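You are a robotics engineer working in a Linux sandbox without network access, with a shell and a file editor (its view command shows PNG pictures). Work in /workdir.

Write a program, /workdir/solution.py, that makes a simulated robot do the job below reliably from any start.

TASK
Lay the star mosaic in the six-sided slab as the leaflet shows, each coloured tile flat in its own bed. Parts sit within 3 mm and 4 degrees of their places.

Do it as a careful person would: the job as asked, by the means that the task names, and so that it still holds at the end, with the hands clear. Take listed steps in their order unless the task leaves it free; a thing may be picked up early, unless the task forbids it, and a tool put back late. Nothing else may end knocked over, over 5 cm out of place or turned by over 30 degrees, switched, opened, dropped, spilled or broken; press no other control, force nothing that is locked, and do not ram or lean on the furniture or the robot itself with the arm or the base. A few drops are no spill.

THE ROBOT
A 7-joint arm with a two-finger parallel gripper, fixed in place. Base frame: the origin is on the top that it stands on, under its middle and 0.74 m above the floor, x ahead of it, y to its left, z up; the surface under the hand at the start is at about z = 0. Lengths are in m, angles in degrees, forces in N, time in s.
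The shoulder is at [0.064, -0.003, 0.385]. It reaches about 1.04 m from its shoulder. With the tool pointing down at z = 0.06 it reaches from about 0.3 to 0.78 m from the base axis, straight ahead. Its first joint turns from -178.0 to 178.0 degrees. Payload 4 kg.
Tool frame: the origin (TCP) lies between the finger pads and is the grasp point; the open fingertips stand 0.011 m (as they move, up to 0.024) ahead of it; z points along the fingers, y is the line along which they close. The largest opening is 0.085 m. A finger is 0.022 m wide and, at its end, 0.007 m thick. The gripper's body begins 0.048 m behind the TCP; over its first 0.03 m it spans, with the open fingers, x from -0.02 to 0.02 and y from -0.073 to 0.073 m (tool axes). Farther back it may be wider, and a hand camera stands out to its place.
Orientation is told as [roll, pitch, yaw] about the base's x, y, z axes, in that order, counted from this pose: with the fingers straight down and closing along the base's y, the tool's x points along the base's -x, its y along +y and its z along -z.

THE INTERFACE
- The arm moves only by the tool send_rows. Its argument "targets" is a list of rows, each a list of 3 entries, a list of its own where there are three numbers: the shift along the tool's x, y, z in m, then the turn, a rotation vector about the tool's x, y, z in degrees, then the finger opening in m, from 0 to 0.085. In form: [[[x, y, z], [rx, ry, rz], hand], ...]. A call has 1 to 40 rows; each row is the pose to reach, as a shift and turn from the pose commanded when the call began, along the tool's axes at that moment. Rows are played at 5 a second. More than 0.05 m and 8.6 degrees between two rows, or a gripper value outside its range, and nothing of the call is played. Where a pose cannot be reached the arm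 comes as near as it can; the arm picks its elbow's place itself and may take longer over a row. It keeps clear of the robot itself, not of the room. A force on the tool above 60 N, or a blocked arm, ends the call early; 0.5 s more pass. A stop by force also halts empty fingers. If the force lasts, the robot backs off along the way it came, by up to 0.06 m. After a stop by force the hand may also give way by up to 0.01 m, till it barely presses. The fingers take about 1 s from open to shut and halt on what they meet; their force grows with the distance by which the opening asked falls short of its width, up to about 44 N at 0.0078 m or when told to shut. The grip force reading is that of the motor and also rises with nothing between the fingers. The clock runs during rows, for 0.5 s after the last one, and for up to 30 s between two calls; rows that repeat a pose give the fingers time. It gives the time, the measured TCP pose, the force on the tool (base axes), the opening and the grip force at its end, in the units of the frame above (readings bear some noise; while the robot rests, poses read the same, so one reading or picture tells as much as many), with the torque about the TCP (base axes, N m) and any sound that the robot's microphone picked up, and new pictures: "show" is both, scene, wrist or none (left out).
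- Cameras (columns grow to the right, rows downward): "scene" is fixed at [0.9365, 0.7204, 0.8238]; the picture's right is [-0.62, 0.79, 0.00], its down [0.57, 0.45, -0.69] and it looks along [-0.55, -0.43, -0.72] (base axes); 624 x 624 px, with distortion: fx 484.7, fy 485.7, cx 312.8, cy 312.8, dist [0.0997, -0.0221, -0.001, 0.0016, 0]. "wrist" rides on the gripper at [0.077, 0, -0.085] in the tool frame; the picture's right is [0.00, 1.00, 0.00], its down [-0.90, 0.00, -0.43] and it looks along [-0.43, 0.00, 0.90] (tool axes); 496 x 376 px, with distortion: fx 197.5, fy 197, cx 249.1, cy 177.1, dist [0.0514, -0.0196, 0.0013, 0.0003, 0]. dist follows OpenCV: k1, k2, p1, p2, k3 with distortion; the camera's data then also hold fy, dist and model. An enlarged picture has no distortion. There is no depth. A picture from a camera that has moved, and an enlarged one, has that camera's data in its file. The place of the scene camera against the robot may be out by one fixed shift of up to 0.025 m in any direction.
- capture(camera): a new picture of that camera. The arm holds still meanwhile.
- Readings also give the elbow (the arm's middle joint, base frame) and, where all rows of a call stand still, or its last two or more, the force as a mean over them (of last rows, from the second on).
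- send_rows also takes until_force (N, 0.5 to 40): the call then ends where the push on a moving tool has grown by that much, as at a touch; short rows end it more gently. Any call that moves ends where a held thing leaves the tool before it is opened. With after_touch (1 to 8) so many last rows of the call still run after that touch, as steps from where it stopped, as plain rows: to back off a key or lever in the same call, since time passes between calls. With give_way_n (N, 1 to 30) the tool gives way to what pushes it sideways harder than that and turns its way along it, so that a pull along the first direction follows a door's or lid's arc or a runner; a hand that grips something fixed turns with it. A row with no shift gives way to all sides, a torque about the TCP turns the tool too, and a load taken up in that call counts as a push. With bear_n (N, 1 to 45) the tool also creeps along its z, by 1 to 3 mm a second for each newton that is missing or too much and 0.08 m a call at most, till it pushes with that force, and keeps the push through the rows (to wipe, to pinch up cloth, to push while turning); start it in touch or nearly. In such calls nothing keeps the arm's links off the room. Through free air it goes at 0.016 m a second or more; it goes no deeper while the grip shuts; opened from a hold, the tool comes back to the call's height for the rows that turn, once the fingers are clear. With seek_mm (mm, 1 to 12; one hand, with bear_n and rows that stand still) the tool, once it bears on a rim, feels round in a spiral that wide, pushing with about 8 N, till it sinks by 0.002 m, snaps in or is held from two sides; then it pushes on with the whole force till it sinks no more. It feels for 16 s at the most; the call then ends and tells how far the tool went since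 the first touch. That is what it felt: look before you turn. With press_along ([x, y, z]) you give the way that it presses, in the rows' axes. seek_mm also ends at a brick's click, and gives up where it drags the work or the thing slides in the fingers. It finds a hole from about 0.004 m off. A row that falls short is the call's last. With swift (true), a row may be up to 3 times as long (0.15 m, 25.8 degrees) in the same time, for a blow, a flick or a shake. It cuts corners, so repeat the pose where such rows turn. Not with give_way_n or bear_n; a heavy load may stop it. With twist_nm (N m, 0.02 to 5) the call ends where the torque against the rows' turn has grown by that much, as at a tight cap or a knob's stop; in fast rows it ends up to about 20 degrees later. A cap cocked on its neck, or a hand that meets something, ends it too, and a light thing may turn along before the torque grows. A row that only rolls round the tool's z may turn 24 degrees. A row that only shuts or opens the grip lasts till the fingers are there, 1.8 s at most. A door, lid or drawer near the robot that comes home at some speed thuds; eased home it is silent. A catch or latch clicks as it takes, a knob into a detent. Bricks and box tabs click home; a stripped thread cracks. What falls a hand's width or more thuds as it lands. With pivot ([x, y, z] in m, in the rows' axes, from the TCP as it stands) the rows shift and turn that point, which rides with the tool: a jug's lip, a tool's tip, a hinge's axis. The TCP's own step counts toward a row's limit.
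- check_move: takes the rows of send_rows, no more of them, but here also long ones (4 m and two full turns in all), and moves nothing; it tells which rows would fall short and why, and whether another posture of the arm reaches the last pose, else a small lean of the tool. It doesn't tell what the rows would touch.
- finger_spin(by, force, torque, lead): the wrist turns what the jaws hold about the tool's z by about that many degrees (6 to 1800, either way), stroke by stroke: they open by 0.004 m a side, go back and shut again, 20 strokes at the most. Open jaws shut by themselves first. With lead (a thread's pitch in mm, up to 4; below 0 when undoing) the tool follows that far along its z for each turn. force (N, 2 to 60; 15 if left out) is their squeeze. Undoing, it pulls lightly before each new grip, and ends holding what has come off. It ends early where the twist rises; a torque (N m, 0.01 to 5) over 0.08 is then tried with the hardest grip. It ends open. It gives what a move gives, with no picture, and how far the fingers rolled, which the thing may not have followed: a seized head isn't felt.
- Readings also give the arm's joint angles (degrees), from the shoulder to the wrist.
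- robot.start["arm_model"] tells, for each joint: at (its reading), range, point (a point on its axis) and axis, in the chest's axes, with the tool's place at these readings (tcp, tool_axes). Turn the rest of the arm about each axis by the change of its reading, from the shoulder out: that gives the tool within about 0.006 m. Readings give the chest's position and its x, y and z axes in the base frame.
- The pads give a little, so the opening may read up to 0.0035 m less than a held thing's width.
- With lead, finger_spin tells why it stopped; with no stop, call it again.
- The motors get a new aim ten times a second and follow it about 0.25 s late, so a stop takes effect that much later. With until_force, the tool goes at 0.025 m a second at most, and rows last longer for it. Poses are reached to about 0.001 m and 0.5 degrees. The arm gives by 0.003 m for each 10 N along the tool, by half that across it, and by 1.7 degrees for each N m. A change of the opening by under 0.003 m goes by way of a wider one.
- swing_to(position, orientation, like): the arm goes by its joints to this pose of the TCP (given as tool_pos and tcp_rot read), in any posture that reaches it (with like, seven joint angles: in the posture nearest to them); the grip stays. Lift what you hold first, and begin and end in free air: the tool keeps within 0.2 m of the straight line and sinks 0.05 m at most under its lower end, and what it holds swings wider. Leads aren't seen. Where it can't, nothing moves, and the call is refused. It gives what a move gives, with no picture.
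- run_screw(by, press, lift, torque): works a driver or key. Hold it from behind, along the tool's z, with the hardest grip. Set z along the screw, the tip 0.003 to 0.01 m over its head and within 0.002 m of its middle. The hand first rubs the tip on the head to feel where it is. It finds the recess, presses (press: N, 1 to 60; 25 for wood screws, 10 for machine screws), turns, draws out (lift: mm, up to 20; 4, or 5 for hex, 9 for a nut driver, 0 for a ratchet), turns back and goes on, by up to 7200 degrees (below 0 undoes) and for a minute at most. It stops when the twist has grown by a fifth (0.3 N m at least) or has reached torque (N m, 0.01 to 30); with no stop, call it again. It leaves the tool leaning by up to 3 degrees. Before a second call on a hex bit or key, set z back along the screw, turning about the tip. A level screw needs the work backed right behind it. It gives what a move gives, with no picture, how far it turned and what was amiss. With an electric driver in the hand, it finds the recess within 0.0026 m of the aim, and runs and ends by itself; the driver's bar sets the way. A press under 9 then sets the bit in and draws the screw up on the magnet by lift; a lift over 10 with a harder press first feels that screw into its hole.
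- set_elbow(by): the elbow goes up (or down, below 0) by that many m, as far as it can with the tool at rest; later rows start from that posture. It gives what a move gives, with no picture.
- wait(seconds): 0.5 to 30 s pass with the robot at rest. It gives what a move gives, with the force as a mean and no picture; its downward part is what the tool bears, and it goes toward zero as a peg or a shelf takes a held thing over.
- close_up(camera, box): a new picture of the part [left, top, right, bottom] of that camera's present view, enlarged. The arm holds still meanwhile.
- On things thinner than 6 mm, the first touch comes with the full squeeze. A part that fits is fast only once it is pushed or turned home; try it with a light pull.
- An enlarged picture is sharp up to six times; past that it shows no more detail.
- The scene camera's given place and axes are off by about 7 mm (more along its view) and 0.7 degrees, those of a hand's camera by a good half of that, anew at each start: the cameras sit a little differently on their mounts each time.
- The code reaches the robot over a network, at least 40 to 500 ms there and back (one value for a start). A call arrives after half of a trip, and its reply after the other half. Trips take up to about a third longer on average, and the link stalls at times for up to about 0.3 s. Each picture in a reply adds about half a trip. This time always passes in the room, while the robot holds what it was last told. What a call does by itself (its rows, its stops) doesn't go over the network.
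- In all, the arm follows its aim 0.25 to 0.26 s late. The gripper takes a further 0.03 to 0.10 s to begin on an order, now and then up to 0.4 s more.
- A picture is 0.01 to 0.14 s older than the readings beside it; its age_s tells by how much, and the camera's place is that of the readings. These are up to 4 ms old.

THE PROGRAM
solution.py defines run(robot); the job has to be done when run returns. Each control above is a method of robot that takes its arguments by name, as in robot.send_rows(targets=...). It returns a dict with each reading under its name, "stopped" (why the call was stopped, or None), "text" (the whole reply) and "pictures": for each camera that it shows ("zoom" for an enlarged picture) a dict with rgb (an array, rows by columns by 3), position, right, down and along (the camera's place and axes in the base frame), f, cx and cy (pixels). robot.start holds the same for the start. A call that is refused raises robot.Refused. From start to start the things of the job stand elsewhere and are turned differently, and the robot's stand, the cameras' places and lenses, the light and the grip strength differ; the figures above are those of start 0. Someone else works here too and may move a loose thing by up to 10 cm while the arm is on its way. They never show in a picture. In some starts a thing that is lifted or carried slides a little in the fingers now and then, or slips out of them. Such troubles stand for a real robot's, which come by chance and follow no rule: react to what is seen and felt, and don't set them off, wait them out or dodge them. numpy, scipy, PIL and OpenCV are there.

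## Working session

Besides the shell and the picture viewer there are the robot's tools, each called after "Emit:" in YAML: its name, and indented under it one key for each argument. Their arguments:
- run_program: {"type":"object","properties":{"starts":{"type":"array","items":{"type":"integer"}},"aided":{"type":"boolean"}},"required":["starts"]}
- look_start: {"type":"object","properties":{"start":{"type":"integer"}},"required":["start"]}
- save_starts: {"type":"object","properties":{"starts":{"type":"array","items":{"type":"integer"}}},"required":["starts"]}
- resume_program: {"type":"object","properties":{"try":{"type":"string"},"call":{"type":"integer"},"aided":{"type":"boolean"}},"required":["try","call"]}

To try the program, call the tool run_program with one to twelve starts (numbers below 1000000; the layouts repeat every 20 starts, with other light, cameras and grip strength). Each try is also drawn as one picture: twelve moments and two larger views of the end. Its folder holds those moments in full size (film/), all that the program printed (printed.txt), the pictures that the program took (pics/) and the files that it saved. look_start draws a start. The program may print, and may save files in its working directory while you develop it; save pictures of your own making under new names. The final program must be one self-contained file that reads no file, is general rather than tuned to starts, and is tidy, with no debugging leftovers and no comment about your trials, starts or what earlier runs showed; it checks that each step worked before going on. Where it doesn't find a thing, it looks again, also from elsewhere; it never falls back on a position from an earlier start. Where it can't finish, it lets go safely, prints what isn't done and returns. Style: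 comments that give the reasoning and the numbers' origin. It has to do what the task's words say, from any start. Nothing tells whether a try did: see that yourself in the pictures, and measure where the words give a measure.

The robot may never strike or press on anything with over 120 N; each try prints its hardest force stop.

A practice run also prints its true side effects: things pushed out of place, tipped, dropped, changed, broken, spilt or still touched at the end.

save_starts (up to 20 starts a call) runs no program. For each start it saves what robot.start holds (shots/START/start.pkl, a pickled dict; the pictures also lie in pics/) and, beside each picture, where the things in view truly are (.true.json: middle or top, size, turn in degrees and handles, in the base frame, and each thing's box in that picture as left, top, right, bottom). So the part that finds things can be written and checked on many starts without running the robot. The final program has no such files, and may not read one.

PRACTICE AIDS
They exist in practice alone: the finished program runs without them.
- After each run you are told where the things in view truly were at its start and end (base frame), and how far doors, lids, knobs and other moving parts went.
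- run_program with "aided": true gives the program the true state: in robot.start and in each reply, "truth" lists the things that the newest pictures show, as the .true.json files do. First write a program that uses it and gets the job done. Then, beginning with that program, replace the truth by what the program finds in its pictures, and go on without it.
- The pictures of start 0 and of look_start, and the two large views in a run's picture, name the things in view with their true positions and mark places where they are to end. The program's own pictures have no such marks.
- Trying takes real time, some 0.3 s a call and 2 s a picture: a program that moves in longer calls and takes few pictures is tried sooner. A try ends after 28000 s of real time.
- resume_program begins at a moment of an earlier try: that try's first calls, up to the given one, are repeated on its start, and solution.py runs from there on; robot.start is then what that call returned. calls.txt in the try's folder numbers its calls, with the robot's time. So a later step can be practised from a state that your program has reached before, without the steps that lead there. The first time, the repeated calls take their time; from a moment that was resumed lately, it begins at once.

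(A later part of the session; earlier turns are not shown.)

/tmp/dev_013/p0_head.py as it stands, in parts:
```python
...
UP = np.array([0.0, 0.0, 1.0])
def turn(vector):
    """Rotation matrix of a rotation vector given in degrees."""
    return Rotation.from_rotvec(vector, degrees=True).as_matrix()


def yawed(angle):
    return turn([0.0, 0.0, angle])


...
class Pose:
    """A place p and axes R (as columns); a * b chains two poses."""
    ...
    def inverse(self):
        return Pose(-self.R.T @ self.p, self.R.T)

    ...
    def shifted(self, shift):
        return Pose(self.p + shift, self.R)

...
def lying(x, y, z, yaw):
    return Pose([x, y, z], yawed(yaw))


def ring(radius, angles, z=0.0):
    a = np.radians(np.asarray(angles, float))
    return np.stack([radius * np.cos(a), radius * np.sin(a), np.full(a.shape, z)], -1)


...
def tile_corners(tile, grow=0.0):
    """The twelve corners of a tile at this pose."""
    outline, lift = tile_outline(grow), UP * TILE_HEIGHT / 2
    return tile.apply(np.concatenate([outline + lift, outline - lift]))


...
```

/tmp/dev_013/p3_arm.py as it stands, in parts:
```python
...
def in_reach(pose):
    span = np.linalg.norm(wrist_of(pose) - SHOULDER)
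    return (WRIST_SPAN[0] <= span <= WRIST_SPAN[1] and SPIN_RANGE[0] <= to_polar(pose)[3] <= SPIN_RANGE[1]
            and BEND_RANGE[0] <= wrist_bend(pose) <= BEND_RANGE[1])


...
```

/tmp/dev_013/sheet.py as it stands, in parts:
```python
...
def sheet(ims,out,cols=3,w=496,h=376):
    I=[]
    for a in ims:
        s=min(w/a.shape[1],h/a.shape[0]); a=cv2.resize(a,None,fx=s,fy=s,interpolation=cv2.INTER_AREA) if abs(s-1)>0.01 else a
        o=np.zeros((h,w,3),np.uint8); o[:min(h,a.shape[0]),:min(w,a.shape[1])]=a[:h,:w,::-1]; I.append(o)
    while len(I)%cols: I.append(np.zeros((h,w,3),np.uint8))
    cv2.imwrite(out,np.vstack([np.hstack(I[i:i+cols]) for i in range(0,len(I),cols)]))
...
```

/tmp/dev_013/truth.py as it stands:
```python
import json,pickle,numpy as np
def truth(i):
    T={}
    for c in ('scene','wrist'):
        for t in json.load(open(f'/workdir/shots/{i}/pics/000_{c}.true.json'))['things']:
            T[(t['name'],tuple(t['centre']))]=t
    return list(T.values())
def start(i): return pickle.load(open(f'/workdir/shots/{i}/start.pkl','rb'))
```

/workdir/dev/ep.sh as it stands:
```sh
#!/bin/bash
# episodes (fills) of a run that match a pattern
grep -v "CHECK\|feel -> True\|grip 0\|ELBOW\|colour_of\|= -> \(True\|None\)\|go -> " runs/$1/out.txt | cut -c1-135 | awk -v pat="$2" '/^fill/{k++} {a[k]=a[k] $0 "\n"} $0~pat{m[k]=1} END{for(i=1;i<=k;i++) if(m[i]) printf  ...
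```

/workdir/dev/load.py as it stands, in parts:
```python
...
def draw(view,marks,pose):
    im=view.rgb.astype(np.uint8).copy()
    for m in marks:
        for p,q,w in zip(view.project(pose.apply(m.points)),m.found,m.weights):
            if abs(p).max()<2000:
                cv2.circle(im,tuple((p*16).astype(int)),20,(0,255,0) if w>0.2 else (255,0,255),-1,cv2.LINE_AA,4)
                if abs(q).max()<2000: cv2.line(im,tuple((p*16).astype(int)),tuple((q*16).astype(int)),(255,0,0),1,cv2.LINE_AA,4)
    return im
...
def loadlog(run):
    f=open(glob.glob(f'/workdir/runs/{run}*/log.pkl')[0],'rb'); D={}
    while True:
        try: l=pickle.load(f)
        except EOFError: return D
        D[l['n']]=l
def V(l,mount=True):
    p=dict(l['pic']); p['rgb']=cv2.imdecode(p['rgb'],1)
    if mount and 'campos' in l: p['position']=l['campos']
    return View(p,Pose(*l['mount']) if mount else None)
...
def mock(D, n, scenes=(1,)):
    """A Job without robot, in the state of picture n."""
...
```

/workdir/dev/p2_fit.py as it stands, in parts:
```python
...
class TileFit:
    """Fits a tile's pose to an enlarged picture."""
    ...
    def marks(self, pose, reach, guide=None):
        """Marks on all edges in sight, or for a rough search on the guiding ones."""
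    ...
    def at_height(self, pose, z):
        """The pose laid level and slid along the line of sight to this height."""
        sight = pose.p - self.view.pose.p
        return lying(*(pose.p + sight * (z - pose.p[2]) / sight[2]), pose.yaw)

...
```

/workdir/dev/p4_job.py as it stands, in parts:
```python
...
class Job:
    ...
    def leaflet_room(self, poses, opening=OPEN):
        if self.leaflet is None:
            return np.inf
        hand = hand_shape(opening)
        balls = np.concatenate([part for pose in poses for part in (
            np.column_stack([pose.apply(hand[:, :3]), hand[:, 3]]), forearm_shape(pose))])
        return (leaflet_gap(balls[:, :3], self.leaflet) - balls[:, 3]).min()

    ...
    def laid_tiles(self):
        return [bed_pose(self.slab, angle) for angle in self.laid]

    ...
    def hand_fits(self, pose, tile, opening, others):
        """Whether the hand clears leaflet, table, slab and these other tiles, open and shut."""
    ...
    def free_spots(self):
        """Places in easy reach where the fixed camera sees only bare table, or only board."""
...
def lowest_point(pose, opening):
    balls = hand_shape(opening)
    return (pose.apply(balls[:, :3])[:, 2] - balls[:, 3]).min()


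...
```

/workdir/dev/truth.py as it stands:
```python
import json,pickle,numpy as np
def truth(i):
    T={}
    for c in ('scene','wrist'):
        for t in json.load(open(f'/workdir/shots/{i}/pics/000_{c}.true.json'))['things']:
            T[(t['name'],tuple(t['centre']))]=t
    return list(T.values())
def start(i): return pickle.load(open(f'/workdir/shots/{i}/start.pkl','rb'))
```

```bash
cd /workdir && grep -v "CHECK\|feel -> True\|grip 0\|ELBOW" runs/015_start126/out.txt | cut -c1-170 | head -60; dev/ep.sh 015_start126 "set_down" | head -230
```

```text
survey @0
  go -> True [-50.0, 0.36, 0.33, -150.0, 0.0, 0.0] j[-7, 16, 54, 109, -14, 62, 47] sunk0.01
  find_leaflet -> (0.516,<198.0 638.0 0.0 y88.0 t0.0>) 
  find_slab -> (1.265,<338.0 272.0 0.0 y30.0 t0.0>) 
  find_leaflet -> (0.756,<198.0 638.0 0.0 y88.0 t0.0>) 
  find_slab -> (1.262,<338.0 272.0 0.0 y30.0 t0.0>) 
  calibrate [0.338 0.272 0.   ] @8
    go -> True [44.37, 0.39, 0.19, -180.0, 0.0, 0.0] j[61, 30, 23, 115, -18, 38, 18] sunk0.01
    find_slab -> (1.613,<334.0 253.0 0.0 y30.0 t0.0>) 
    fit_slab -> (0.989,<332.9 251.5 -2.3 y30.1 t0.5>) #4 [err [ -2.1   1.5 -11.3] y0.1 tilt0 six-si]
    go -> True [30.31, 0.37, 0.19, -180.0, 0.0, 0.0] j[49, 28, 25, 119, -20, 37, 21] sunk0.01
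    find_slab -> (1.559,<334.9 250.5 0.0 y30.0 t0.0>) 
    fit_slab -> (0.981,<333.3 251.3 -2.0 y30.1 t0.3>) #5 [err [ -1.7   1.3 -11. ] y0.1 tilt0 six-si]
    go -> True [54.94, 0.37, 0.19, -180.0, 0.0, 0.0] j[69, 28, 19, 119, -16, 36, 16] sunk0.00
    find_slab -> (1.471,<332.3 253.3 0.0 y30.0 t0.0>) 
    fit_slab -> (0.994,<332.8 250.9 -2.7 y30.1 t0.5>) #6 [err [ -2.2   0.9 -11.7] y0.1 tilt0 six-si]
    go -> True [42.6, 0.37, 0.08, -270.0, 0.0, 0.0] j[65, 46, 33, 122, -56, 28, -36] sunk0.02
    find_slab -> (0.935,<283.8 264.9 0.0 y30.0 t0.0>) 
    fit_slab -> (1.000,<280.5 268.6 -2.7 y29.7 t0.4>) #7 [err [  0.5   1.6 -11.7] y-0.3 tilt0 six-si]
    calibrate [ 0.28   0.269 -0.   ] @28
      go -> True [50.63, 0.35, 0.19, -180.0, 0.0, 0.0] j[66, 26, 21, 123, -16, 33, 17] sunk0.00
      find_slab -> (1.588,<276.5 267.6 0.0 y30.0 t0.0>) 
      fit_slab -> (0.983,<277.3 268.1 -2.4 y29.7 t0.4>) #9 [err [ -2.7   1.1 -11.4] y-0.3 tilt0 six-si]
      go -> True [37.7, 0.35, 0.19, -180.0, 0.0, 0.0] j[55, 26, 24, 124, -18, 34, 20] sunk-0.00
      find_slab -> (1.573,<279.3 267.1 0.0 y30.0 t0.0>) 
      fit_slab -> (0.994,<277.6 268.1 -2.0 y29.7 t0.3>) #10 [err [ -2.4   1.1 -11. ] y-0.3 tilt0 six-si]
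      go -> True [64.22, 0.35, 0.19, -180.0, 0.0, 0.0] j[78, 25, 17, 123, -13, 34, 14] sunk0.00
      find_slab -> (1.486,<276.6 270.1 0.0 y30.0 t0.0>) 
      fit_slab -> (0.994,<277.2 267.7 -2.9 y29.7 t0.4>) #11 [err [ -2.8   0.7 -11.9] y-0.3 tilt0 six-si]
      go -> True [50.95, 0.34, 0.08, -270.0, 0.0, 0.0] j[70, 44, 27, 126, -56, 22, -35] sunk0.01
      find_slab -> (1.256,<282.2 266.7 0.0 y30.0 t0.0>) 
      fit_slab -> (1.000,<280.1 268.8 -2.4 y29.7 t0.4>) #12 [err [  0.1   1.8 -11.4] y-0.3 tilt0 six-si]
      go -> True [50.7, 0.35, 0.08, -180.0, 0.0, 0.0] j[57, 41, 8, 126, -24, 14, 23] sunk0.00
      find_slab -> (1.301,<279.1 267.8 0.0 y30.0 t0.0>) 
      fit_slab -> (1.000,<278.3 267.6 -2.5 y29.7 t0.3>) #13 [err [ -1.7   0.6 -11.5] y-0.3 tilt0 six-si]
      go -> True [50.8, 0.35, 0.08, -90.0, 0.0, 0.0] j[46, 42, -7, 126, 20, 13, 71] sunk-0.00
      find_slab -> (1.236,<277.3 266.6 0.0 y30.0 t0.0>) 
      fit_slab -> (0.957,<279.2 265.6 -2.4 y29.7 t0.3>) #14 [err [ -0.8  -1.4 -11.4] y-0.3 tilt0 six-si]
      calibrate -> (0.991,<0.5 0.8 -2.6 y0.3 t0.3>,<279.7 267.2 0.0 y29.5 t0.0>) [0.08 0.29 0.34] [err [-0.3  0.2 -9. ] y-0.5 tilt0 six-si]
    = -> True 
  = -> True 
  note_tiles -> (t1.49(211,48),y1.49(346,-201),y1.48(106,-33),r1.48(394,45)) #14 n=16
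  note_tiles -> (t1.49(211,48),y1.49(346,-201),y1.48(106,-33),r1.48(394,45)) #14 n=16
= -> True 
fill yellow 30 @50
  go -> True [-47.7, 0.36, 0.14, -77.06, 0.0, 0.0] j[-51, 33, -4, 123, 6, 24, 98] sunk-0.00
  note_tiles -> (b1.47(272,-233),y1.28(400,-227),y1.21(156,-75)) #15 n=3
  go -> True [-43.87, 0.43, 0.14, -66.55, 0.0, 0.0] j[-50, 39, -8, 108, 10, 34, 105] sunk0.00
  note_tiles -> (b1.48(274,-233),y1.38(396,-225)) #16 n=2
  take yellow <395.7 -224.8 9.0 y70.0 t0.0> 30 (lay,move) @66
    go -> True [-33.81, 0.4, 0.06, -46.19, 0.0, 0.0] j[-41, 48, -10, 115, 23, 19, 113] sunk0.00
    best -> (0.900,<398.6 -223.4 15.0 y61.9 t0.0>) #17 [err [-0.4  0.6 -0. ] y-0.1 tilt0 yellow]
    go -> True [-33.42, 0.41, 0.07, -54.66, 0.0, 0.0] j[-40, 47, -9, 115, 19, 20, 108] sunk0.00
    close_on <398.6 -223.4 15.0 y61.9 t0.0> (<398.6 -223.4 36.6 y91.9 t0.0>,120,lay) @70
    = -> True 
  = -> (<398.6 -223.4 36.6 y91.9 t0.0>,120,lay) 
  lay yellow 30 @75
    go -> True [56.94, 0.36, 0.06, -87.46, -0.0, 0.0] j[53, 46, -5, 123, 19, 12, 74] sunk-0.00
      best -> (0.971,<256.9 304.9 41.3 y120.5 t0.0>) #18 [err [-0.1 -0.1  0.3] y0.5 tilt0 yellow]
    measure_held -> True <-0.1 0.1 21.5 y29.1 t0.1>
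fill yellow 150 @92
  note_tiles -> (y1.39(152,-61),b1.03(274,-225)) #21 n=2
  note_tiles -> (y1.45(154,-61),b1.11(288,-227)) #22 n=2
  take yellow <153.7 -60.8 9.0 y80.0 t0.0> 150 (lay,move) @98
  note_tiles -> (b1.49(270,-235),y1.41(152,-61),t1.16(260,15)) #23 n=3
  inspect yellow <151.7 -60.8 9.0 y80.0 t0.0> @116
    best -> (0.919,<153.0 -58.9 7.0 y80.3 t0.0>) #24 [err [-0.   0.1 -0. ] y0.3 tilt0 yellow]
    shows_its_back -> False [err [-0.   0.1  0. ] y0.3 tilt0 yellow]
  = -> (<153.0 -58.9 7.0 y80.3 t0.0>,(lay,move)) 
  take yellow <153.0 -58.9 7.0 y80.3 t0.0> 150 (lay,move) @126
    best -> (0.971,<153.0 -59.0 7.0 y80.4 t0.0>) #25 [err [ 0.  0. -0.] y0.4 tilt0 yellow]
    close_on <153.0 -59.0 7.0 y80.4 t0.0> (<155.3 -59.4 23.5 y-9.6 t30.0>,0,move) @134
  = -> (<155.3 -59.4 23.5 y-9.6 t30.0>,0,move) 
  set_down False @140
      STOPPED stopped in row 11: the force on the tool changed by as much as was ask [0.6, 0.4, 0.2]
    feel -> False err [ 0.3 -0.2 24. ] F[0.6, 0.4, 0.2]
  note_tiles -> (y1.43(168,-65),b1.40(266,-233)) #27 n=2
  inspect yellow <168.5 -64.8 9.0 y80.0 t0.0> @149
  = -> (<168.5 -64.8 9.0 y80.0 t0.0>,(move)) 
  take yellow <168.5 -64.8 9.0 y80.0 t0.0> 150 (move) @149
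    best -> (1.000,<167.1 -62.1 7.0 y79.7 t0.0>) #28 [err [ 0.1 -0.1 -0. ] y-0.3 tilt0 yellow]
    best -> (0.978,<167.1 -62.4 7.0 y80.4 t0.0>) #29 [err [ 0.1 -0.4 -0. ] y0.4 tilt0 yellow]
    close_on <167.1 -62.4 7.0 y80.4 t0.0> (<169.4 -62.7 23.5 y-9.6 t30.0>,0,move) @162
  = -> (<169.4 -62.7 23.5 y-9.6 t30.0>,0,move) 
  set_down False @168
      STOPPED stopped in row 10: the force on the tool changed by as much as was ask [1.7, -0.3, 1.0]
    feel -> False err [ 1.6 -0.6 23.9] F[1.7, -0.3, 1.0]
  note_tiles -> (y1.42(183,-64)) #31 n=1
  inspect yellow <183.3 -63.8 9.0 y80.0 t0.0> @177
    best -> (1.000,<183.5 -64.4 6.1 y79.9 t0.8>) #32 [err [-0.5 -0.4 -0.9] y-0.1 tilt0 yellow]
    shows_its_back -> False [err [-0.5 -0.4  0. ] y-0.1 tilt0 yellow]
  = -> (<183.5 -64.4 7.0 y79.9 t0.8>,(lay,move)) 
  take yellow <183.5 -64.4 7.0 y79.9 t0.8> 150 (lay,move) @179
    best -> (1.000,<184.0 -64.0 7.0 y79.7 t0.0>) #33 [err [-0.  0. -0.] y-0.3 tilt0 yellow]
    best -> (1.000,<183.4 -64.1 7.0 y79.9 t0.0>) #34 [err [-0.6 -0.1 -0. ] y-0.1 tilt0 yellow]
    close_on <183.4 -64.1 7.0 y79.9 t0.0> (<187.0 -59.8 29.1 y49.9 t30.0>,60,move) @187
  = -> (<187.0 -59.8 29.1 y49.9 t30.0>,60,move) 
  set_down False @192
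      STOPPED stopped in row 8: the force on the tool changed by as much as was aske [-0.4, 0.0, -0.2]
    feel -> False err [ 2.2 -1.  12. ] F[-0.4, 0.0, -0.2]
  note_tiles -> (w1.49(394,-89),y1.27(476,-137)) #36 n=2
  inspect yellow <476.3 -136.9 9.0 y90.0 t0.0> @202
    best -> (0.868,<475.3 -134.7 7.0 y88.2 t0.0>) #37 [err [ 0.3  1.3 -5. ] y-1.8 tilt15 yellow]
    shows_its_back -> False [err [ 0.3  1.3 -5. ] y-1.8 tilt15 yellow]
  = -> (<475.3 -134.7 7.0 y88.2 t0.0>,(lay,move)) 
  take yellow <475.3 -134.7 7.0 y88.2 t0.0> 150 (lay,move) @204
    best -> (0.747,<472.9 -140.1 7.0 y91.6 t0.0>) #38 [err [-2.1 -4.1 -5. ] y1.6 tilt15 yellow]
    close_on <472.9 -140.1 7.0 y91.6 t0.0> (<472.9 -140.1 28.6 y61.6 t0.0>,60,lay) @208
  = -> (<472.9 -140.1 28.6 y61.6 t0.0>,60,lay) 
  lay yellow 150 @214
      best -> (0.867,<263.2 231.5 47.6 y57.6 t15.5>) #39 [err [0.2 0.5 0.6] y-0.4 tilt15 yellow]
    measure_held -> True <5.6 -0.1 17.7 y-28.1 t15.6>
    fit_slab -> (1.000,<279.8 267.7 0.0 y89.5 t0.0>) #40 [err [-0.2  0.7 -9. ] y-0.5 tilt0 six-si]
  = -> False 
  set_down False @218
      STOPPED stopped in row 7: the force on the tool changed by as much as was aske [-0.6, -0.4, 0.3]
    feel -> False err [-1.  -0.8 47.1] F[-0.6, -0.4, 0.3]
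  note_tiles -> (y1.34(254,226),t1.23(262,32)) #42 n=2
  inspect yellow <254.0 226.0 9.0 y60.0 t0.0> @226
    best -> (0.895,<257.0 228.4 34.8 y59.5 t0.0>) #43 [err [-1.  -1.6 13.8] y0.5 tilt0 yellow]
    shows_its_back -> True [err [-1.  -1.6 13.8] y0.5 tilt0 yellow]
  = -> (<257.0 228.4 34.8 y59.5 t0.0>,(turn,move)) 
  take yellow <257.0 228.4 34.8 y59.5 t0.0> 150 (turn,move) @228
    best -> (0.700,<231.5 214.6 22.8 y64.9 t14.7>) #44 [err [-26.5 -15.4   1.8] y5.9 tilt0 yellow]
    best -> (0.429,<239.5 220.4 25.5 y59.7 t0.0>) #45 [err [-18.5  -9.6   4.5] y0.7 tilt0 yellow]
  note_tiles -> (y1.34(255,226),t1.22(261,32)) #46 n=2
  inspect yellow <255.0 226.4 9.0 y60.0 t0.0> @238
    best -> (0.974,<257.4 229.3 32.3 y59.6 t0.5>) #47 [err [-0.6 -0.7 11.3] y0.6 tilt0 yellow]
    shows_its_back -> True [err [-0.6 -0.7 11.3] y0.6 tilt0 yellow]
  = -> (<257.4 229.3 32.3 y59.6 t0.5>,(turn,move)) 
  take yellow <257.4 229.3 32.3 y59.6 t0.5> 150 (turn,move) @241
    best -> (0.926,<242.1 221.1 20.5 y64.2 t17.8>) #48 [err [-15.9  -8.9  -0.5] y5.2 tilt0 yellow]
    best -> (0.776,<256.8 233.7 35.7 y59.0 t9.3>) #49 [err [-1.2  3.7 14.7] y-0.0 tilt0 yellow]
    best -> (0.745,<234.2 218.7 25.4 y53.3 t6.7>) #50 [err [-23.8 -11.3   4.4] y-5.7 tilt0 yellow]
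    best -> (0.480,<240.8 220.9 25.5 y56.7 t0.0>) #51 [err [-17.2  -9.1   4.5] y-2.3 tilt0 yellow]
  note_tiles -> (y1.33(255,227),t1.23(261,31),w0.96(183,435)) #52 n=3
  inspect yellow <255.4 227.3 9.0 y60.0 t0.0> @258
    best -> (0.974,<256.7 229.0 34.8 y59.5 t0.0>) #53 [err [-1.3 -1.  13.8] y0.5 tilt0 yellow]
    shows_its_back -> True [err [-1.3 -1.  13.8] y0.5 tilt0 yellow]
  = -> (<256.7 229.0 34.8 y59.5 t0.0>,(turn,move)) 
  take yellow <256.7 229.0 34.8 y59.5 t0.0> 150 (turn,move) @261
    best -> (0.609,<261.4 225.7 34.8 y61.2 t0.0>) #54 [err [ 3.4 -4.3 13.8] y2.2 tilt0 yellow]
  note_tiles -> (y1.35(255,227),t1.22(263,33)) #55 n=2
  inspect yellow <254.7 227.0 9.0 y60.0 t0.0> @268
    best -> (1.000,<257.0 228.8 34.8 y59.5 t0.0>) #56 [err [-1.  -1.2 13.8] y0.5 tilt0 yellow]
    shows_its_back -> True [err [-1.  -1.2 13.8] y0.5 tilt0 yellow]
  = -> (<257.0 228.8 34.8 y59.5 t0.0>,(turn,move)) 
  take yellow <257.0 228.8 34.8 y59.5 t0.0> 150 (turn,move) @271
    best -> (0.607,<260.8 226.0 34.8 y60.1 t0.0>) #57 [err [ 2.8 -4.  13.8] y1.1 tilt0 yellow]
  note_tiles -> (y1.34(255,227),t1.21(261,31)) #58 n=2
  inspect yellow <255.0 226.8 9.0 y60.0 t0.0> @278
    best -> (1.000,<257.0 228.8 34.8 y59.5 t0.0>) #59 [err [-1.  -1.2 13.8] y0.5 tilt0 yellow]
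    shows_its_back -> True [err [-1.  -1.2 13.8] y0.5 tilt0 yellow]
  = -> (<257.0 228.8 34.8 y59.5 t0.0>,(turn,move)) 
  take yellow <257.0 228.8 34.8 y59.5 t0.0> 150 (turn,move) @280
    best -> (0.788,<236.1 219.9 22.5 y55.8 t16.8>) #60 [err [-21.9 -10.1   1.5] y-3.2 tilt0 yellow]
    best -> (0.827,<253.4 227.9 23.2 y59.2 t10.8>) #61 [err [-4.6 -2.1  2.2] y0.2 tilt0 yellow]
    best -> (0.980,<257.3 229.8 20.8 y58.8 t0.0>) #62 [err [-0.7 -0.2 -0.2] y-0.2 tilt0 yellow]
    close_on <257.3 229.8 20.8 y58.8 t0.0> (<257.3 229.8 44.4 y28.8 t0.0>,60,move) @292
  = -> (<257.3 229.8 44.4 y28.8 t0.0>,60,move) 
  set_down False @297
      STOPPED stopped in row 9: the force on the tool changed by as much as was aske [-0.4, -0.3, 0.8]
    feel -> False err [ 2.4 -0.7  4.5] F[-0.4, -0.3, 0.8]
  note_tiles -> (r1.50(450,27),y1.37(454,183),t1.16(262,23)) #64 n=3
  inspect yellow <454.0 183.1 9.0 y30.0 t0.0> @306
    best -> (1.000,<454.9 184.6 7.0 y30.1 t0.0>) #65 [err [-0.1 -0.4 -0. ] y0.1 tilt0 yellow]
    shows_its_back -> False [err [-0.1 -0.4  0. ] y0.1 tilt0 yellow]
  = -> (<454.9 184.6 7.0 y30.1 t0.0>,(lay,move)) 
  take yellow <454.9 184.6 7.0 y30.1 t0.0> 150 (lay,move) @308
    best -> (0.993,<455.0 184.6 7.0 y30.2 t0.0>) #66 [err [ 0.  -0.4 -0. ] y0.2 tilt0 yellow]
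    close_on <455.0 184.6 7.0 y30.2 t0.0> (<455.0 184.6 28.6 y0.2 t0.0>,60,lay) @312
  = -> (<455.0 184.6 28.6 y0.2 t0.0>,60,lay) 
  lay yellow 150 @318
      best -> (0.993,<256.0 229.5 44.5 y59.0 t0.0>) #67 [err [-0.   0.5  0.5] y-0.0 tilt1 yellow]
    measure_held -> True <-0.1 -0.0 21.1 y-29.6 t0.5>
    fit_slab -> (0.990,<279.4 267.1 -0.0 y89.5 t0.0>) #68 [err [-0.6  0.1 -9. ] y-0.5 tilt0 six-si]
  seated yellow 150 @327
    STOPPED stopped in row 9: the force on the tool changed by as much as was aske [0.0, -0.2, -0.5]
    PAT rise -0.3 [0.0, -0.2, -0.5] [err [0.9 0.1 0.3] y29.5 tilt0 yellow]
fill blue 180 @539
  note_tiles -> (b1.41(448,758),w1.08(210,778)) #107 n=2
  note_tiles -> (b1.43(448,758)) #108 n=1
  take blue <447.7 758.2 9.0 y110.0 t0.0> 180 (lay,move) @546
    best -> (0.947,<448.8 759.7 7.0 y108.6 t0.0>) #109 [err [-0.2 -0.3 -0. ] y-0.4 tilt0 blue t]
    close_on <448.8 759.7 7.0 y108.6 t0.0> (<447.7 754.3 29.1 y78.6 t30.0>,60,move) @550
  = -> (<447.7 754.3 29.1 y78.6 t30.0>,60,move) 
  set_down False @557
      STOPPED stopped in row 9: the force on the tool changed by as much as was aske [0.1, 0.5, -0.1]
    feel -> False err [-0.1 -0.7  4. ] F[0.1, 0.5, -0.1]
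  note_tiles -> (b1.48(471,385),t1.27(401,441)) #111 n=2
  inspect blue <470.6 385.3 9.0 y120.0 t0.0> @567
    best -> (0.974,<472.0 384.4 7.0 y120.3 t0.0>) #112 [err [ 0.  -0.6 -0. ] y0.3 tilt0 blue t]
    shows_its_back -> False [err [ 0.  -0.6  0. ] y0.3 tilt0 blue t]
  = -> (<472.0 384.4 7.0 y120.3 t0.0>,(lay,move)) 
  take blue <472.0 384.4 7.0 y120.3 t0.0> 180 (lay,move) @570
    best -> (0.967,<471.8 384.6 7.0 y119.8 t0.0>) #113 [err [-0.2 -0.4 -0. ] y-0.2 tilt0 blue t]
    close_on <471.8 384.6 7.0 y119.8 t0.0> (<471.8 384.6 31.6 y89.8 t0.0>,60,lay) @574
  = -> (<471.8 384.6 31.6 y89.8 t0.0>,60,lay) 
  lay blue 180 @580
      best -> (0.933,<279.8 190.1 49.7 y179.4 t0.0>) #114 [err [-0.2  0.1  0.7] y-0.6 tilt1 blue t]
    measure_held -> True <0.4 0.0 24.8 y-29.6 t0.5>
    fit_slab -> (0.925,<279.9 267.3 0.0 y89.5 t0.0>) #115 [err [-0.1  0.3 -9. ] y-0.5 tilt0 six-si]
  seated blue 180 @589
    STOPPED stopped in row 7: the force on the tool changed by as much as was aske [0.1, 0.6, 0.3]
    PAT rise -0.3 [0.1, 0.6, 0.3] [err [-0.4 -0.7  0.3] y-29.8 tilt0 blue t]
```

```bash
cd /workdir && awk '/^fill yellow 150/{p=1} /@149/{p=0} p' runs/015_start126/out.txt | cut -c1-200 | head -70
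cat > /tmp/t_sd.py <<'EOF'
exec(open('/workdir/dev/load.py').read())
D=loadlog('015_start126')
for n in (26,30,35,41):
    j=mock(D,n); held=j.held
    print(n,'held',held.p.round(4),held.tilt,'gap',j.arm.gap)
    stance=held.inverse(); stance=stance.shifted(-tile_corners(stance*held)[:,2].min()*UP)
    print(' stance',stance.p.round(4),stance.tilt,'lowest',[round(lowest_point(stance,o),4) for o in (0.06,0.044,j.arm.gap,j.arm.gap+0.008)])
    spots=j.free_spots(); print(' spots',np.round(spots,3).tolist())
    others=[s.pose for s in j.sightings]+j.laid_tiles()
    for spot in spots:
        P=[lying(*spot,yaw)*stance for yaw in range(0,360,15)]
        print('  ',sum(in_reach(p) for p in P),sum(j.leaflet_room([p])>0.04 for p in P),sum(j.hand_fits(p,p*held,0.06,others) for p in P))
EOF
python /tmp/t_sd.py
```

```text
fill yellow 150 @92
  go -> True [-61.96, 0.15, 0.12, -33.72, -8.85, 17.93] j[-54, 36, -4, 142, 19, 22, 115] sunk0.00
  note_tiles -> (y1.39(152,-61),b1.03(274,-225)) #21 n=2
  go -> True [-53.1, 0.2, 0.12, -40.45, -6.69, 18.85] j[-52, 38, -7, 134, 17, 30, 115] sunk-0.00
  note_tiles -> (y1.45(154,-61),b1.11(288,-227)) #22 n=2
  take yellow <153.7 -60.8 9.0 y80.0 t0.0> 150 (lay,move) @98
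      CHECK would fall short: row 3, 4, 5, 6, 7, 8 (row 3: the arm would meet the robot's body; short by 0.014 m and 5.0 degrees; no clear posture reach
      CHECK would fall short: row 5, 6, 7, 8, 9, 10 (row 5: the arm would meet the robot's body; short by 0.016 m and 1.0 degrees; no clear posture reac
      CHECK would fall short: row 9, 10, 11, 12, 13, 14 (row 9: the arm would meet the robot's body; short by 0.015 m and 0.0 degrees; no clear posture 
      CHECK would fall short: row 15, 16, 17, 18, 19 (row 15: the arm would meet the robot's body; short by 0.021 m and 0.0 degrees; no clear posture re
    go -> False [-38.5, 0.13, 0.06, -31.5, 15.67, 25.58] j[-52, 38, -7, 134, 17, 30, 115] sunk-0.00
      CHECK would fall short: row 17, 18, 19, 20, 21, 22, 23 (row 17: the arm would meet the robot's body; short by 0.002 m and 3.0 degrees; no clear po
      CHECK would fall short: row 20, 21, 22, 23, 24, 25 (row 20: the arm would meet the robot's body; short by 0.017 m and 4.0 degrees; no clear postur
      CHECK would fall short: row 24, 25, 26, 27, 28, 29 (row 24: the arm would meet the robot's body; short by 0.012 m and 0.0 degrees; no clear postur
      CHECK would fall short: row 30, 31, 32, 33, 34 (row 30: the arm would meet the robot's body; short by 0.02 m and 0.0 degrees; no clear posture rea
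    go -> False [-38.5, 0.13, 0.06, -211.5, 15.67, 25.58] j[-52, 38, -7, 134, 17, 30, 115] sunk-0.00
      CHECK would fall short: row 3, 4, 5, 6, 7, 8, 9 (row 3: the arm would meet the robot's body; short by 0.005 m and 2.0 degrees; no clear posture re
      CHECK would fall short: row 5, 6, 7, 8, 9, 10, 11 (row 5: the arm would meet the robot's body; short by 0.017 m and 3.0 degrees; no clear posture 
      CHECK would fall short: row 9, 10, 11, 12, 13, 14, 15 (row 9: the arm would meet the robot's body; short by 0.017 m and 0.0 degrees; no clear post
      CHECK would fall short: row 15, 16, 17, 18, 19, 20 (row 15: the arm would meet the robot's body; short by 0.025 m and 0.0 degrees; no clear postur
    go -> False [-39.8, 0.13, 0.05, -30.2, 20.12, 34.57] j[-52, 38, -7, 134, 17, 30, 115] sunk-0.00
      CHECK would fall short: row 3, 4, 5, 6, 7, 8, 9, 10, 11 (row 3: the arm would meet the robot's body; short by 0.007 m and 4.0 degrees; no clear po
      CHECK would fall short: row 8, 9, 10, 11, 12, 13 (row 8: the arm would meet the robot's body; short by 0.02 m and 3.0 degrees; no clear posture re
      CHECK would fall short: row 10, 11, 12, 13, 14, 15, 16, 17 (row 10: the arm would meet the robot's body; short by 0.034 m and 6.0 degrees; no clea
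      CHECK would fall short: row 13, 14, 15, 16, 17, 18, 19, 20, 21, 22 (row 13: the arm would meet the robot's body; short by 0.009 m and 2.0 degrees;
    go -> False [-46.54, 0.11, 0.05, -83.46, 39.74, 4.56] j[-52, 38, -7, 134, 17, 30, 115] sunk-0.00
      CHECK would fall short: row 10, 11, 12 (row 10: the arm would meet the robot's body; short by 0.008 m and 0.0 degrees; no clear posture reaches th
      CHECK would fall short: row 12, 13, 14 (row 12: the arm would meet the robot's body; short by 0.009 m and 0.0 degrees; no clear posture reaches th
      CHECK would fall short: row 14, 16, 17, 18 (row 14: the arm would meet the robot's body; short by 0.021 m and 0.0 degrees; no clear posture reache
      CHECK would fall short: row 21, 22, 23 (row 21: the arm would meet the robot's body; short by 0.009 m and 0.0 degrees; no clear posture reaches th
    go -> False [-20.16, 0.12, 0.05, -109.84, -37.63, 13.57] j[-52, 38, -7, 134, 17, 30, 115] sunk-0.00
      CHECK would fall short: row 3, 4, 5, 6, 7, 8, 9 (row 3: the arm would meet the robot's body; short by 0.015 m and 5.0 degrees; no clear posture re
      CHECK would fall short: row 5, 6, 7, 8, 9, 10 (row 5: the arm would meet the robot's body; short by 0.018 m and 1.0 degrees; no clear posture reac
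      CHECK would fall short: row 9, 10, 11, 12, 13, 14 (row 9: the arm would meet the robot's body; short by 0.018 m and 0.0 degrees; no clear posture 
      CHECK would fall short: row 15, 16, 17, 18, 19, 20 (row 15: the arm would meet the robot's body; short by 0.026 m and 0.0 degrees; no clear postur
    go -> False [-38.15, 0.13, 0.06, -31.85, 15.83, 25.48] j[-52, 38, -7, 134, 17, 30, 115] sunk-0.00
      CHECK would fall short: row 18, 19, 20, 21, 22, 23 (row 18: the arm would meet the robot's body; short by 0.006 m and 9.0 degrees; no clear postur
      CHECK would fall short: row 20, 21, 22, 23, 24, 25 (row 20: the arm would meet the robot's body; short by 0.018 m and 4.0 degrees; no clear postur
      CHECK would fall short: row 24, 25, 26, 27, 28, 29 (row 24: the arm would meet the robot's body; short by 0.016 m and 0.0 degrees; no clear postur
      CHECK would fall short: row 30, 31, 32, 33, 34 (row 30: the arm would meet the robot's body; short by 0.024 m and 0.0 degrees; no clear posture re
    go -> False [-39.8, 0.13, 0.05, -210.2, 20.12, 34.57] j[-52, 38, -7, 134, 17, 30, 115] sunk-0.00
      CHECK would fall short: row 4, 5, 6, 7, 8, 9 (row 4: the arm would meet the robot's body; short by 0.008 m and 4.0 degrees; no clear posture reach
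      CHECK would fall short: row 6, 7, 8, 9, 10, 11 (row 6: the arm would meet the robot's body; short by 0.016 m and 3.0 degrees; no clear posture rea
      CHECK would fall short: row 10, 11, 12, 13, 14, 15 (row 10: the arm would meet the robot's body; short by 0.013 m and 0.0 degrees; no clear postur
      CHECK would fall short: row 16, 17, 18, 19, 20, 21 (row 16: the arm would meet the robot's body; short by 0.019 m and 0.0 degrees; no clear postur
    go -> False [-40.95, 0.14, 0.05, -29.05, 24.28, 43.71] j[-52, 38, -7, 134, 17, 30, 115] sunk-0.00
      CHECK would fall short: row 21, 22, 23, 24, 25, 26, 27, 28, 29, 30, 31, 32, 33 (row 21: the arm would meet the robot's body; short by 0.003 m and 
      CHECK would fall short: row 30, 31, 32, 33, 34, 35 (row 30: the arm would meet the robot's body; short by 0.018 m and 3.0 degrees; no clear postur
      CHECK would fall short: row 31, 32, 33, 34, 35, 36, 37, 38, 39 (row 31: the arm would meet the robot's body; short by 0.002 m and 4.0 degrees; no 
      CHECK would fall short: row 18, 19, 20, 21, 22 (row 18: the arm would meet the robot's body; short by 0.048 m and 6.0 degrees; no clear posture re
    go -> False [-46.54, 0.11, 0.05, -263.46, 39.74, 4.56] j[-52, 38, -7, 134, 17, 30, 115] sunk-0.00
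      CHECK would fall short: row 31, 32, 33 (row 31: the arm would meet the robot's body; short by 0.009 m and 0.0 degrees; no clear posture reaches th
      CHECK would fall short: row 33, 34, 35 (row 33: the arm would meet the robot's body; short by 0.009 m and 0.0 degrees; no clear posture reaches th
      CHECK would fall short: row 37, 38, 39 (row 37: the arm would meet the robot's body; short by 0.008 m and 0.0 degrees; no clear posture reaches th
      CHECK would fall short: row 21, 22 (row 21: the arm would meet the robot's body; short by 0.036 m and 0.0 degrees; no clear posture reaches the la
    go -> False [-20.16, 0.12, 0.05, -289.84, -37.63, 13.57] j[-52, 38, -7, 134, 17, 30, 115] sunk-0.00
      CHECK would fall short: row 3, 4, 5, 6, 7, 8, 9, 10, 11 (row 3: the arm would meet the robot's body; short by 0.009 m and 6.0 degrees; no clear po
      CHECK would fall short: row 8, 9, 10, 11, 12, 13 (row 8: the arm would meet the robot's body; short by 0.017 m and 3.0 degrees; no clear posture r
      CHECK would fall short: row 10, 11, 12, 13, 14, 15, 16, 17 (row 10: the arm would meet the robot's body; short by 0.005 m and 1.0 degrees; no clea
      CHECK would fall short: row 14, 15, 16, 17, 18, 19, 20, 21, 22, 23 (row 14: the arm would meet the robot's body; short by 0.012 m and 0.0 degrees;
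    go -> False [-49.34, 0.11, 0.05, -80.66, 49.34, 8.11] j[-52, 38, -7, 134, 17, 30, 115] sunk-0.00
      CHECK would fall short: row 17, 18, 19, 20, 21, 22, 23, 24 (row 17: the arm would meet the robot's body; short by 0.002 m and 3.0 degrees; no clea
      CHECK would fall short: row 20, 21, 22, 23, 24, 25 (row 20: the arm would meet the robot's body; short by 0.019 m and 4.0 degrees; no clear postur
      CHECK would fall short: row 24, 25, 26, 27, 28, 29 (row 24: the arm would meet the robot's body; short by 0.016 m and 0.0 degrees; no clear postur
      CHECK would fall short: row 30, 31, 32, 33, 34, 35 (row 30: the arm would meet the robot's body; short by 0.025 m and 0.0 degrees; no clear postur
    go -> False [-38.15, 0.13, 0.06, -211.85, 15.83, 25.48] j[-52, 38, -7, 134, 17, 30, 115] sunk-0.00
      CHECK would fall short: row 3, 4, 5, 6, 7, 8, 9 (row 3: the arm would meet the robot's body; short by 0.005 m and 2.0 degrees; no clear posture re
      CHECK would fall short: row 5, 6, 7, 8, 9, 10, 11 (row 5: the arm would meet the robot's body; short by 0.017 m and 3.0 degrees; no clear posture 
      CHECK would fall short: row 9, 10, 11, 12, 13, 14, 15 (row 9: the arm would meet the robot's body; short by 0.015 m and 0.0 degrees; no clear post
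      CHECK would fall short: row 15, 16, 17, 18, 19, 20 (row 15: the arm would meet the robot's body; short by 0.021 m and 0.0 degrees; no clear postur
26 held [ 0.0073 -0.      0.0154] 29.99999999999998 gap 0.0697
 stance [-0.     -0.0014  0.024 ] 29.99999999999998 lowest [np.float64(0.002), np.float64(-0.0004), np.float64(0.0044), np.float64(0.0069)]
 spots [[0.472, -0.135, 0.0], [0.492, -0.055, 0.0], [0.472, -0.215, 0.0], [0.452, 0.165, 0.0], [0.512, 0.025, 0.0]]
   17 24 0
   18 24 0
   18 24 0
   18 24 0
   18 24 0
30 held [0.0064 0.     0.0161] 29.99999999999989 gap 0.0697
 stance [ 0.     -0.0025  0.0241] 29.99999999999989 lowest [np.float64(0.0021), np.float64(-0.0003), np.float64(0.0045), np.float64(0.007)]
 spots [[0.472, -0.135, 0.0], [0.492, -0.055, 0.0], [0.472, -0.215, 0.0], [0.452, 0.165, 0.0], [0.512, 0.025, 0.0]]
   17 24 0
   18 24 0
   18 24 0
   18 24 0
   18 24 0
35 held [0.0059 0.     0.0222] 30.00000000000003 gap 0.0385
 stance [ 0.0052 -0.003   0.0292] 30.00000000000003 lowest [np.float64(0.0072), np.float64(0.0048), np.float64(0.0042), np.float64(0.0051)]
 spots [[0.472, -0.135, 0.0], [0.492, -0.055, 0.0], [0.472, -0.215, 0.0], [0.452, 0.165, 0.0], [0.512, 0.025, 0.0]]
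   17 24 24
   18 24 24
   18 24 24
   18 24 24
   18 24 24
41 held [ 0.0056 -0.0001  0.0177] 15.564973994959315 gap 0.0396
 stance [-0.0043  0.0072  0.0235] 15.564973994959315 lowest [np.float64(-0.0052), np.float64(-0.0059), np.float64(-0.0059), np.float64(-0.0058)]
 spots [[0.452, 0.185, 0.0], [0.472, 0.265, 0.0], [0.512, 0.125, 0.0], [0.532, 0.205, 0.0], [0.532, 0.325, 0.0]]
   17 24 0
   21 24 0
   21 24 0
   20 24 0
   21 24 0
```

```bash
cd /workdir && cat > /tmp/t_38.py <<'EOF'
exec(open('/workdir/dev/load.py').read())
D=loadlog('015_start126')
l=D[38]; v=V(l); rough=lying(0.4753,-0.1347,0.007,88.2)
print([t for t in l['truth'] if 'yellow' in t['name']])
fit=TileFit(v,'yellow',l['grey'])
levels=[0.007,0.015]
middle = fit.at_height(rough, np.mean(levels)).p
ims=[]
for name,mid in (('slid',middle),('kept',np.array([*rough.p[:2],0.011]))):
  for hinge in range(0,360,60):
    s,p=fit.fit(Pose(mid, turn(ring(13, hinge)) @ yawed(rough.yaw))); print(name,hinge,round(s,3),(p.p*1000).round(1),round(p.yaw,1),round(p.tilt,1))
    if hinge in (0,120,240): ims.append(draw(v,[fit.marks(p,0.001)],p))
sheet(ims,'/workdir/view/a.png',3,496,376)
EOF
python /tmp/t_38.py
```

```text
[{'name': 'yellow tile', 'centre': [0.259, 0.305, 0.021], 'size': [0.07, 0.044, 0.014], 'yaw': -61.0, 'tilt': 0, 'foot_top_z': [0.014, 0.028]}, {'name': 'yellow tile', 'centre': [0.379, 0.651, 0.015], 'size': [0.07, 0.044, 0.014], 'yaw': 107.0, 'tilt': 0, 'foot_top_z': [0.008, 0.022]}, {'name': 'yellow tile', 'centre': [0.475, -0.136, 0.012], 'size': [0.07, 0.044, 0.014], 'yaw': -90.0, 'tilt': 15, 'foot_top_z': [-0.001, 0.026]}]
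slid 0 0.784 [ 473.  -139.     8.6] 90.9 7.7
slid 60 0.829 [ 473.  -139.     8.5] 90.7 7.6
slid 120 0.829 [ 473.1 -138.9    8.6] 90.7 7.4
slid 180 0.807 [ 473.  -139.     8.5] 90.7 7.5
slid 240 0.829 [ 473.  -139.     8.5] 90.7 7.5
slid 300 0.784 [ 473.  -139.     8.6] 90.9 7.7
kept 0 0.791 [ 473.  -139.     8.6] 90.9 7.6
kept 60 0.829 [ 473.  -138.9    8.5] 90.7 7.6
kept 120 0.829 [ 473.1 -139.     8.6] 90.7 7.3
kept 180 0.829 [ 473.  -139.     8.5] 90.7 7.5
kept 240 0.807 [ 473.  -139.     8.5] 90.8 7.6
kept 300 0.762 [ 473.  -139.     8.6] 90.9 7.7
```

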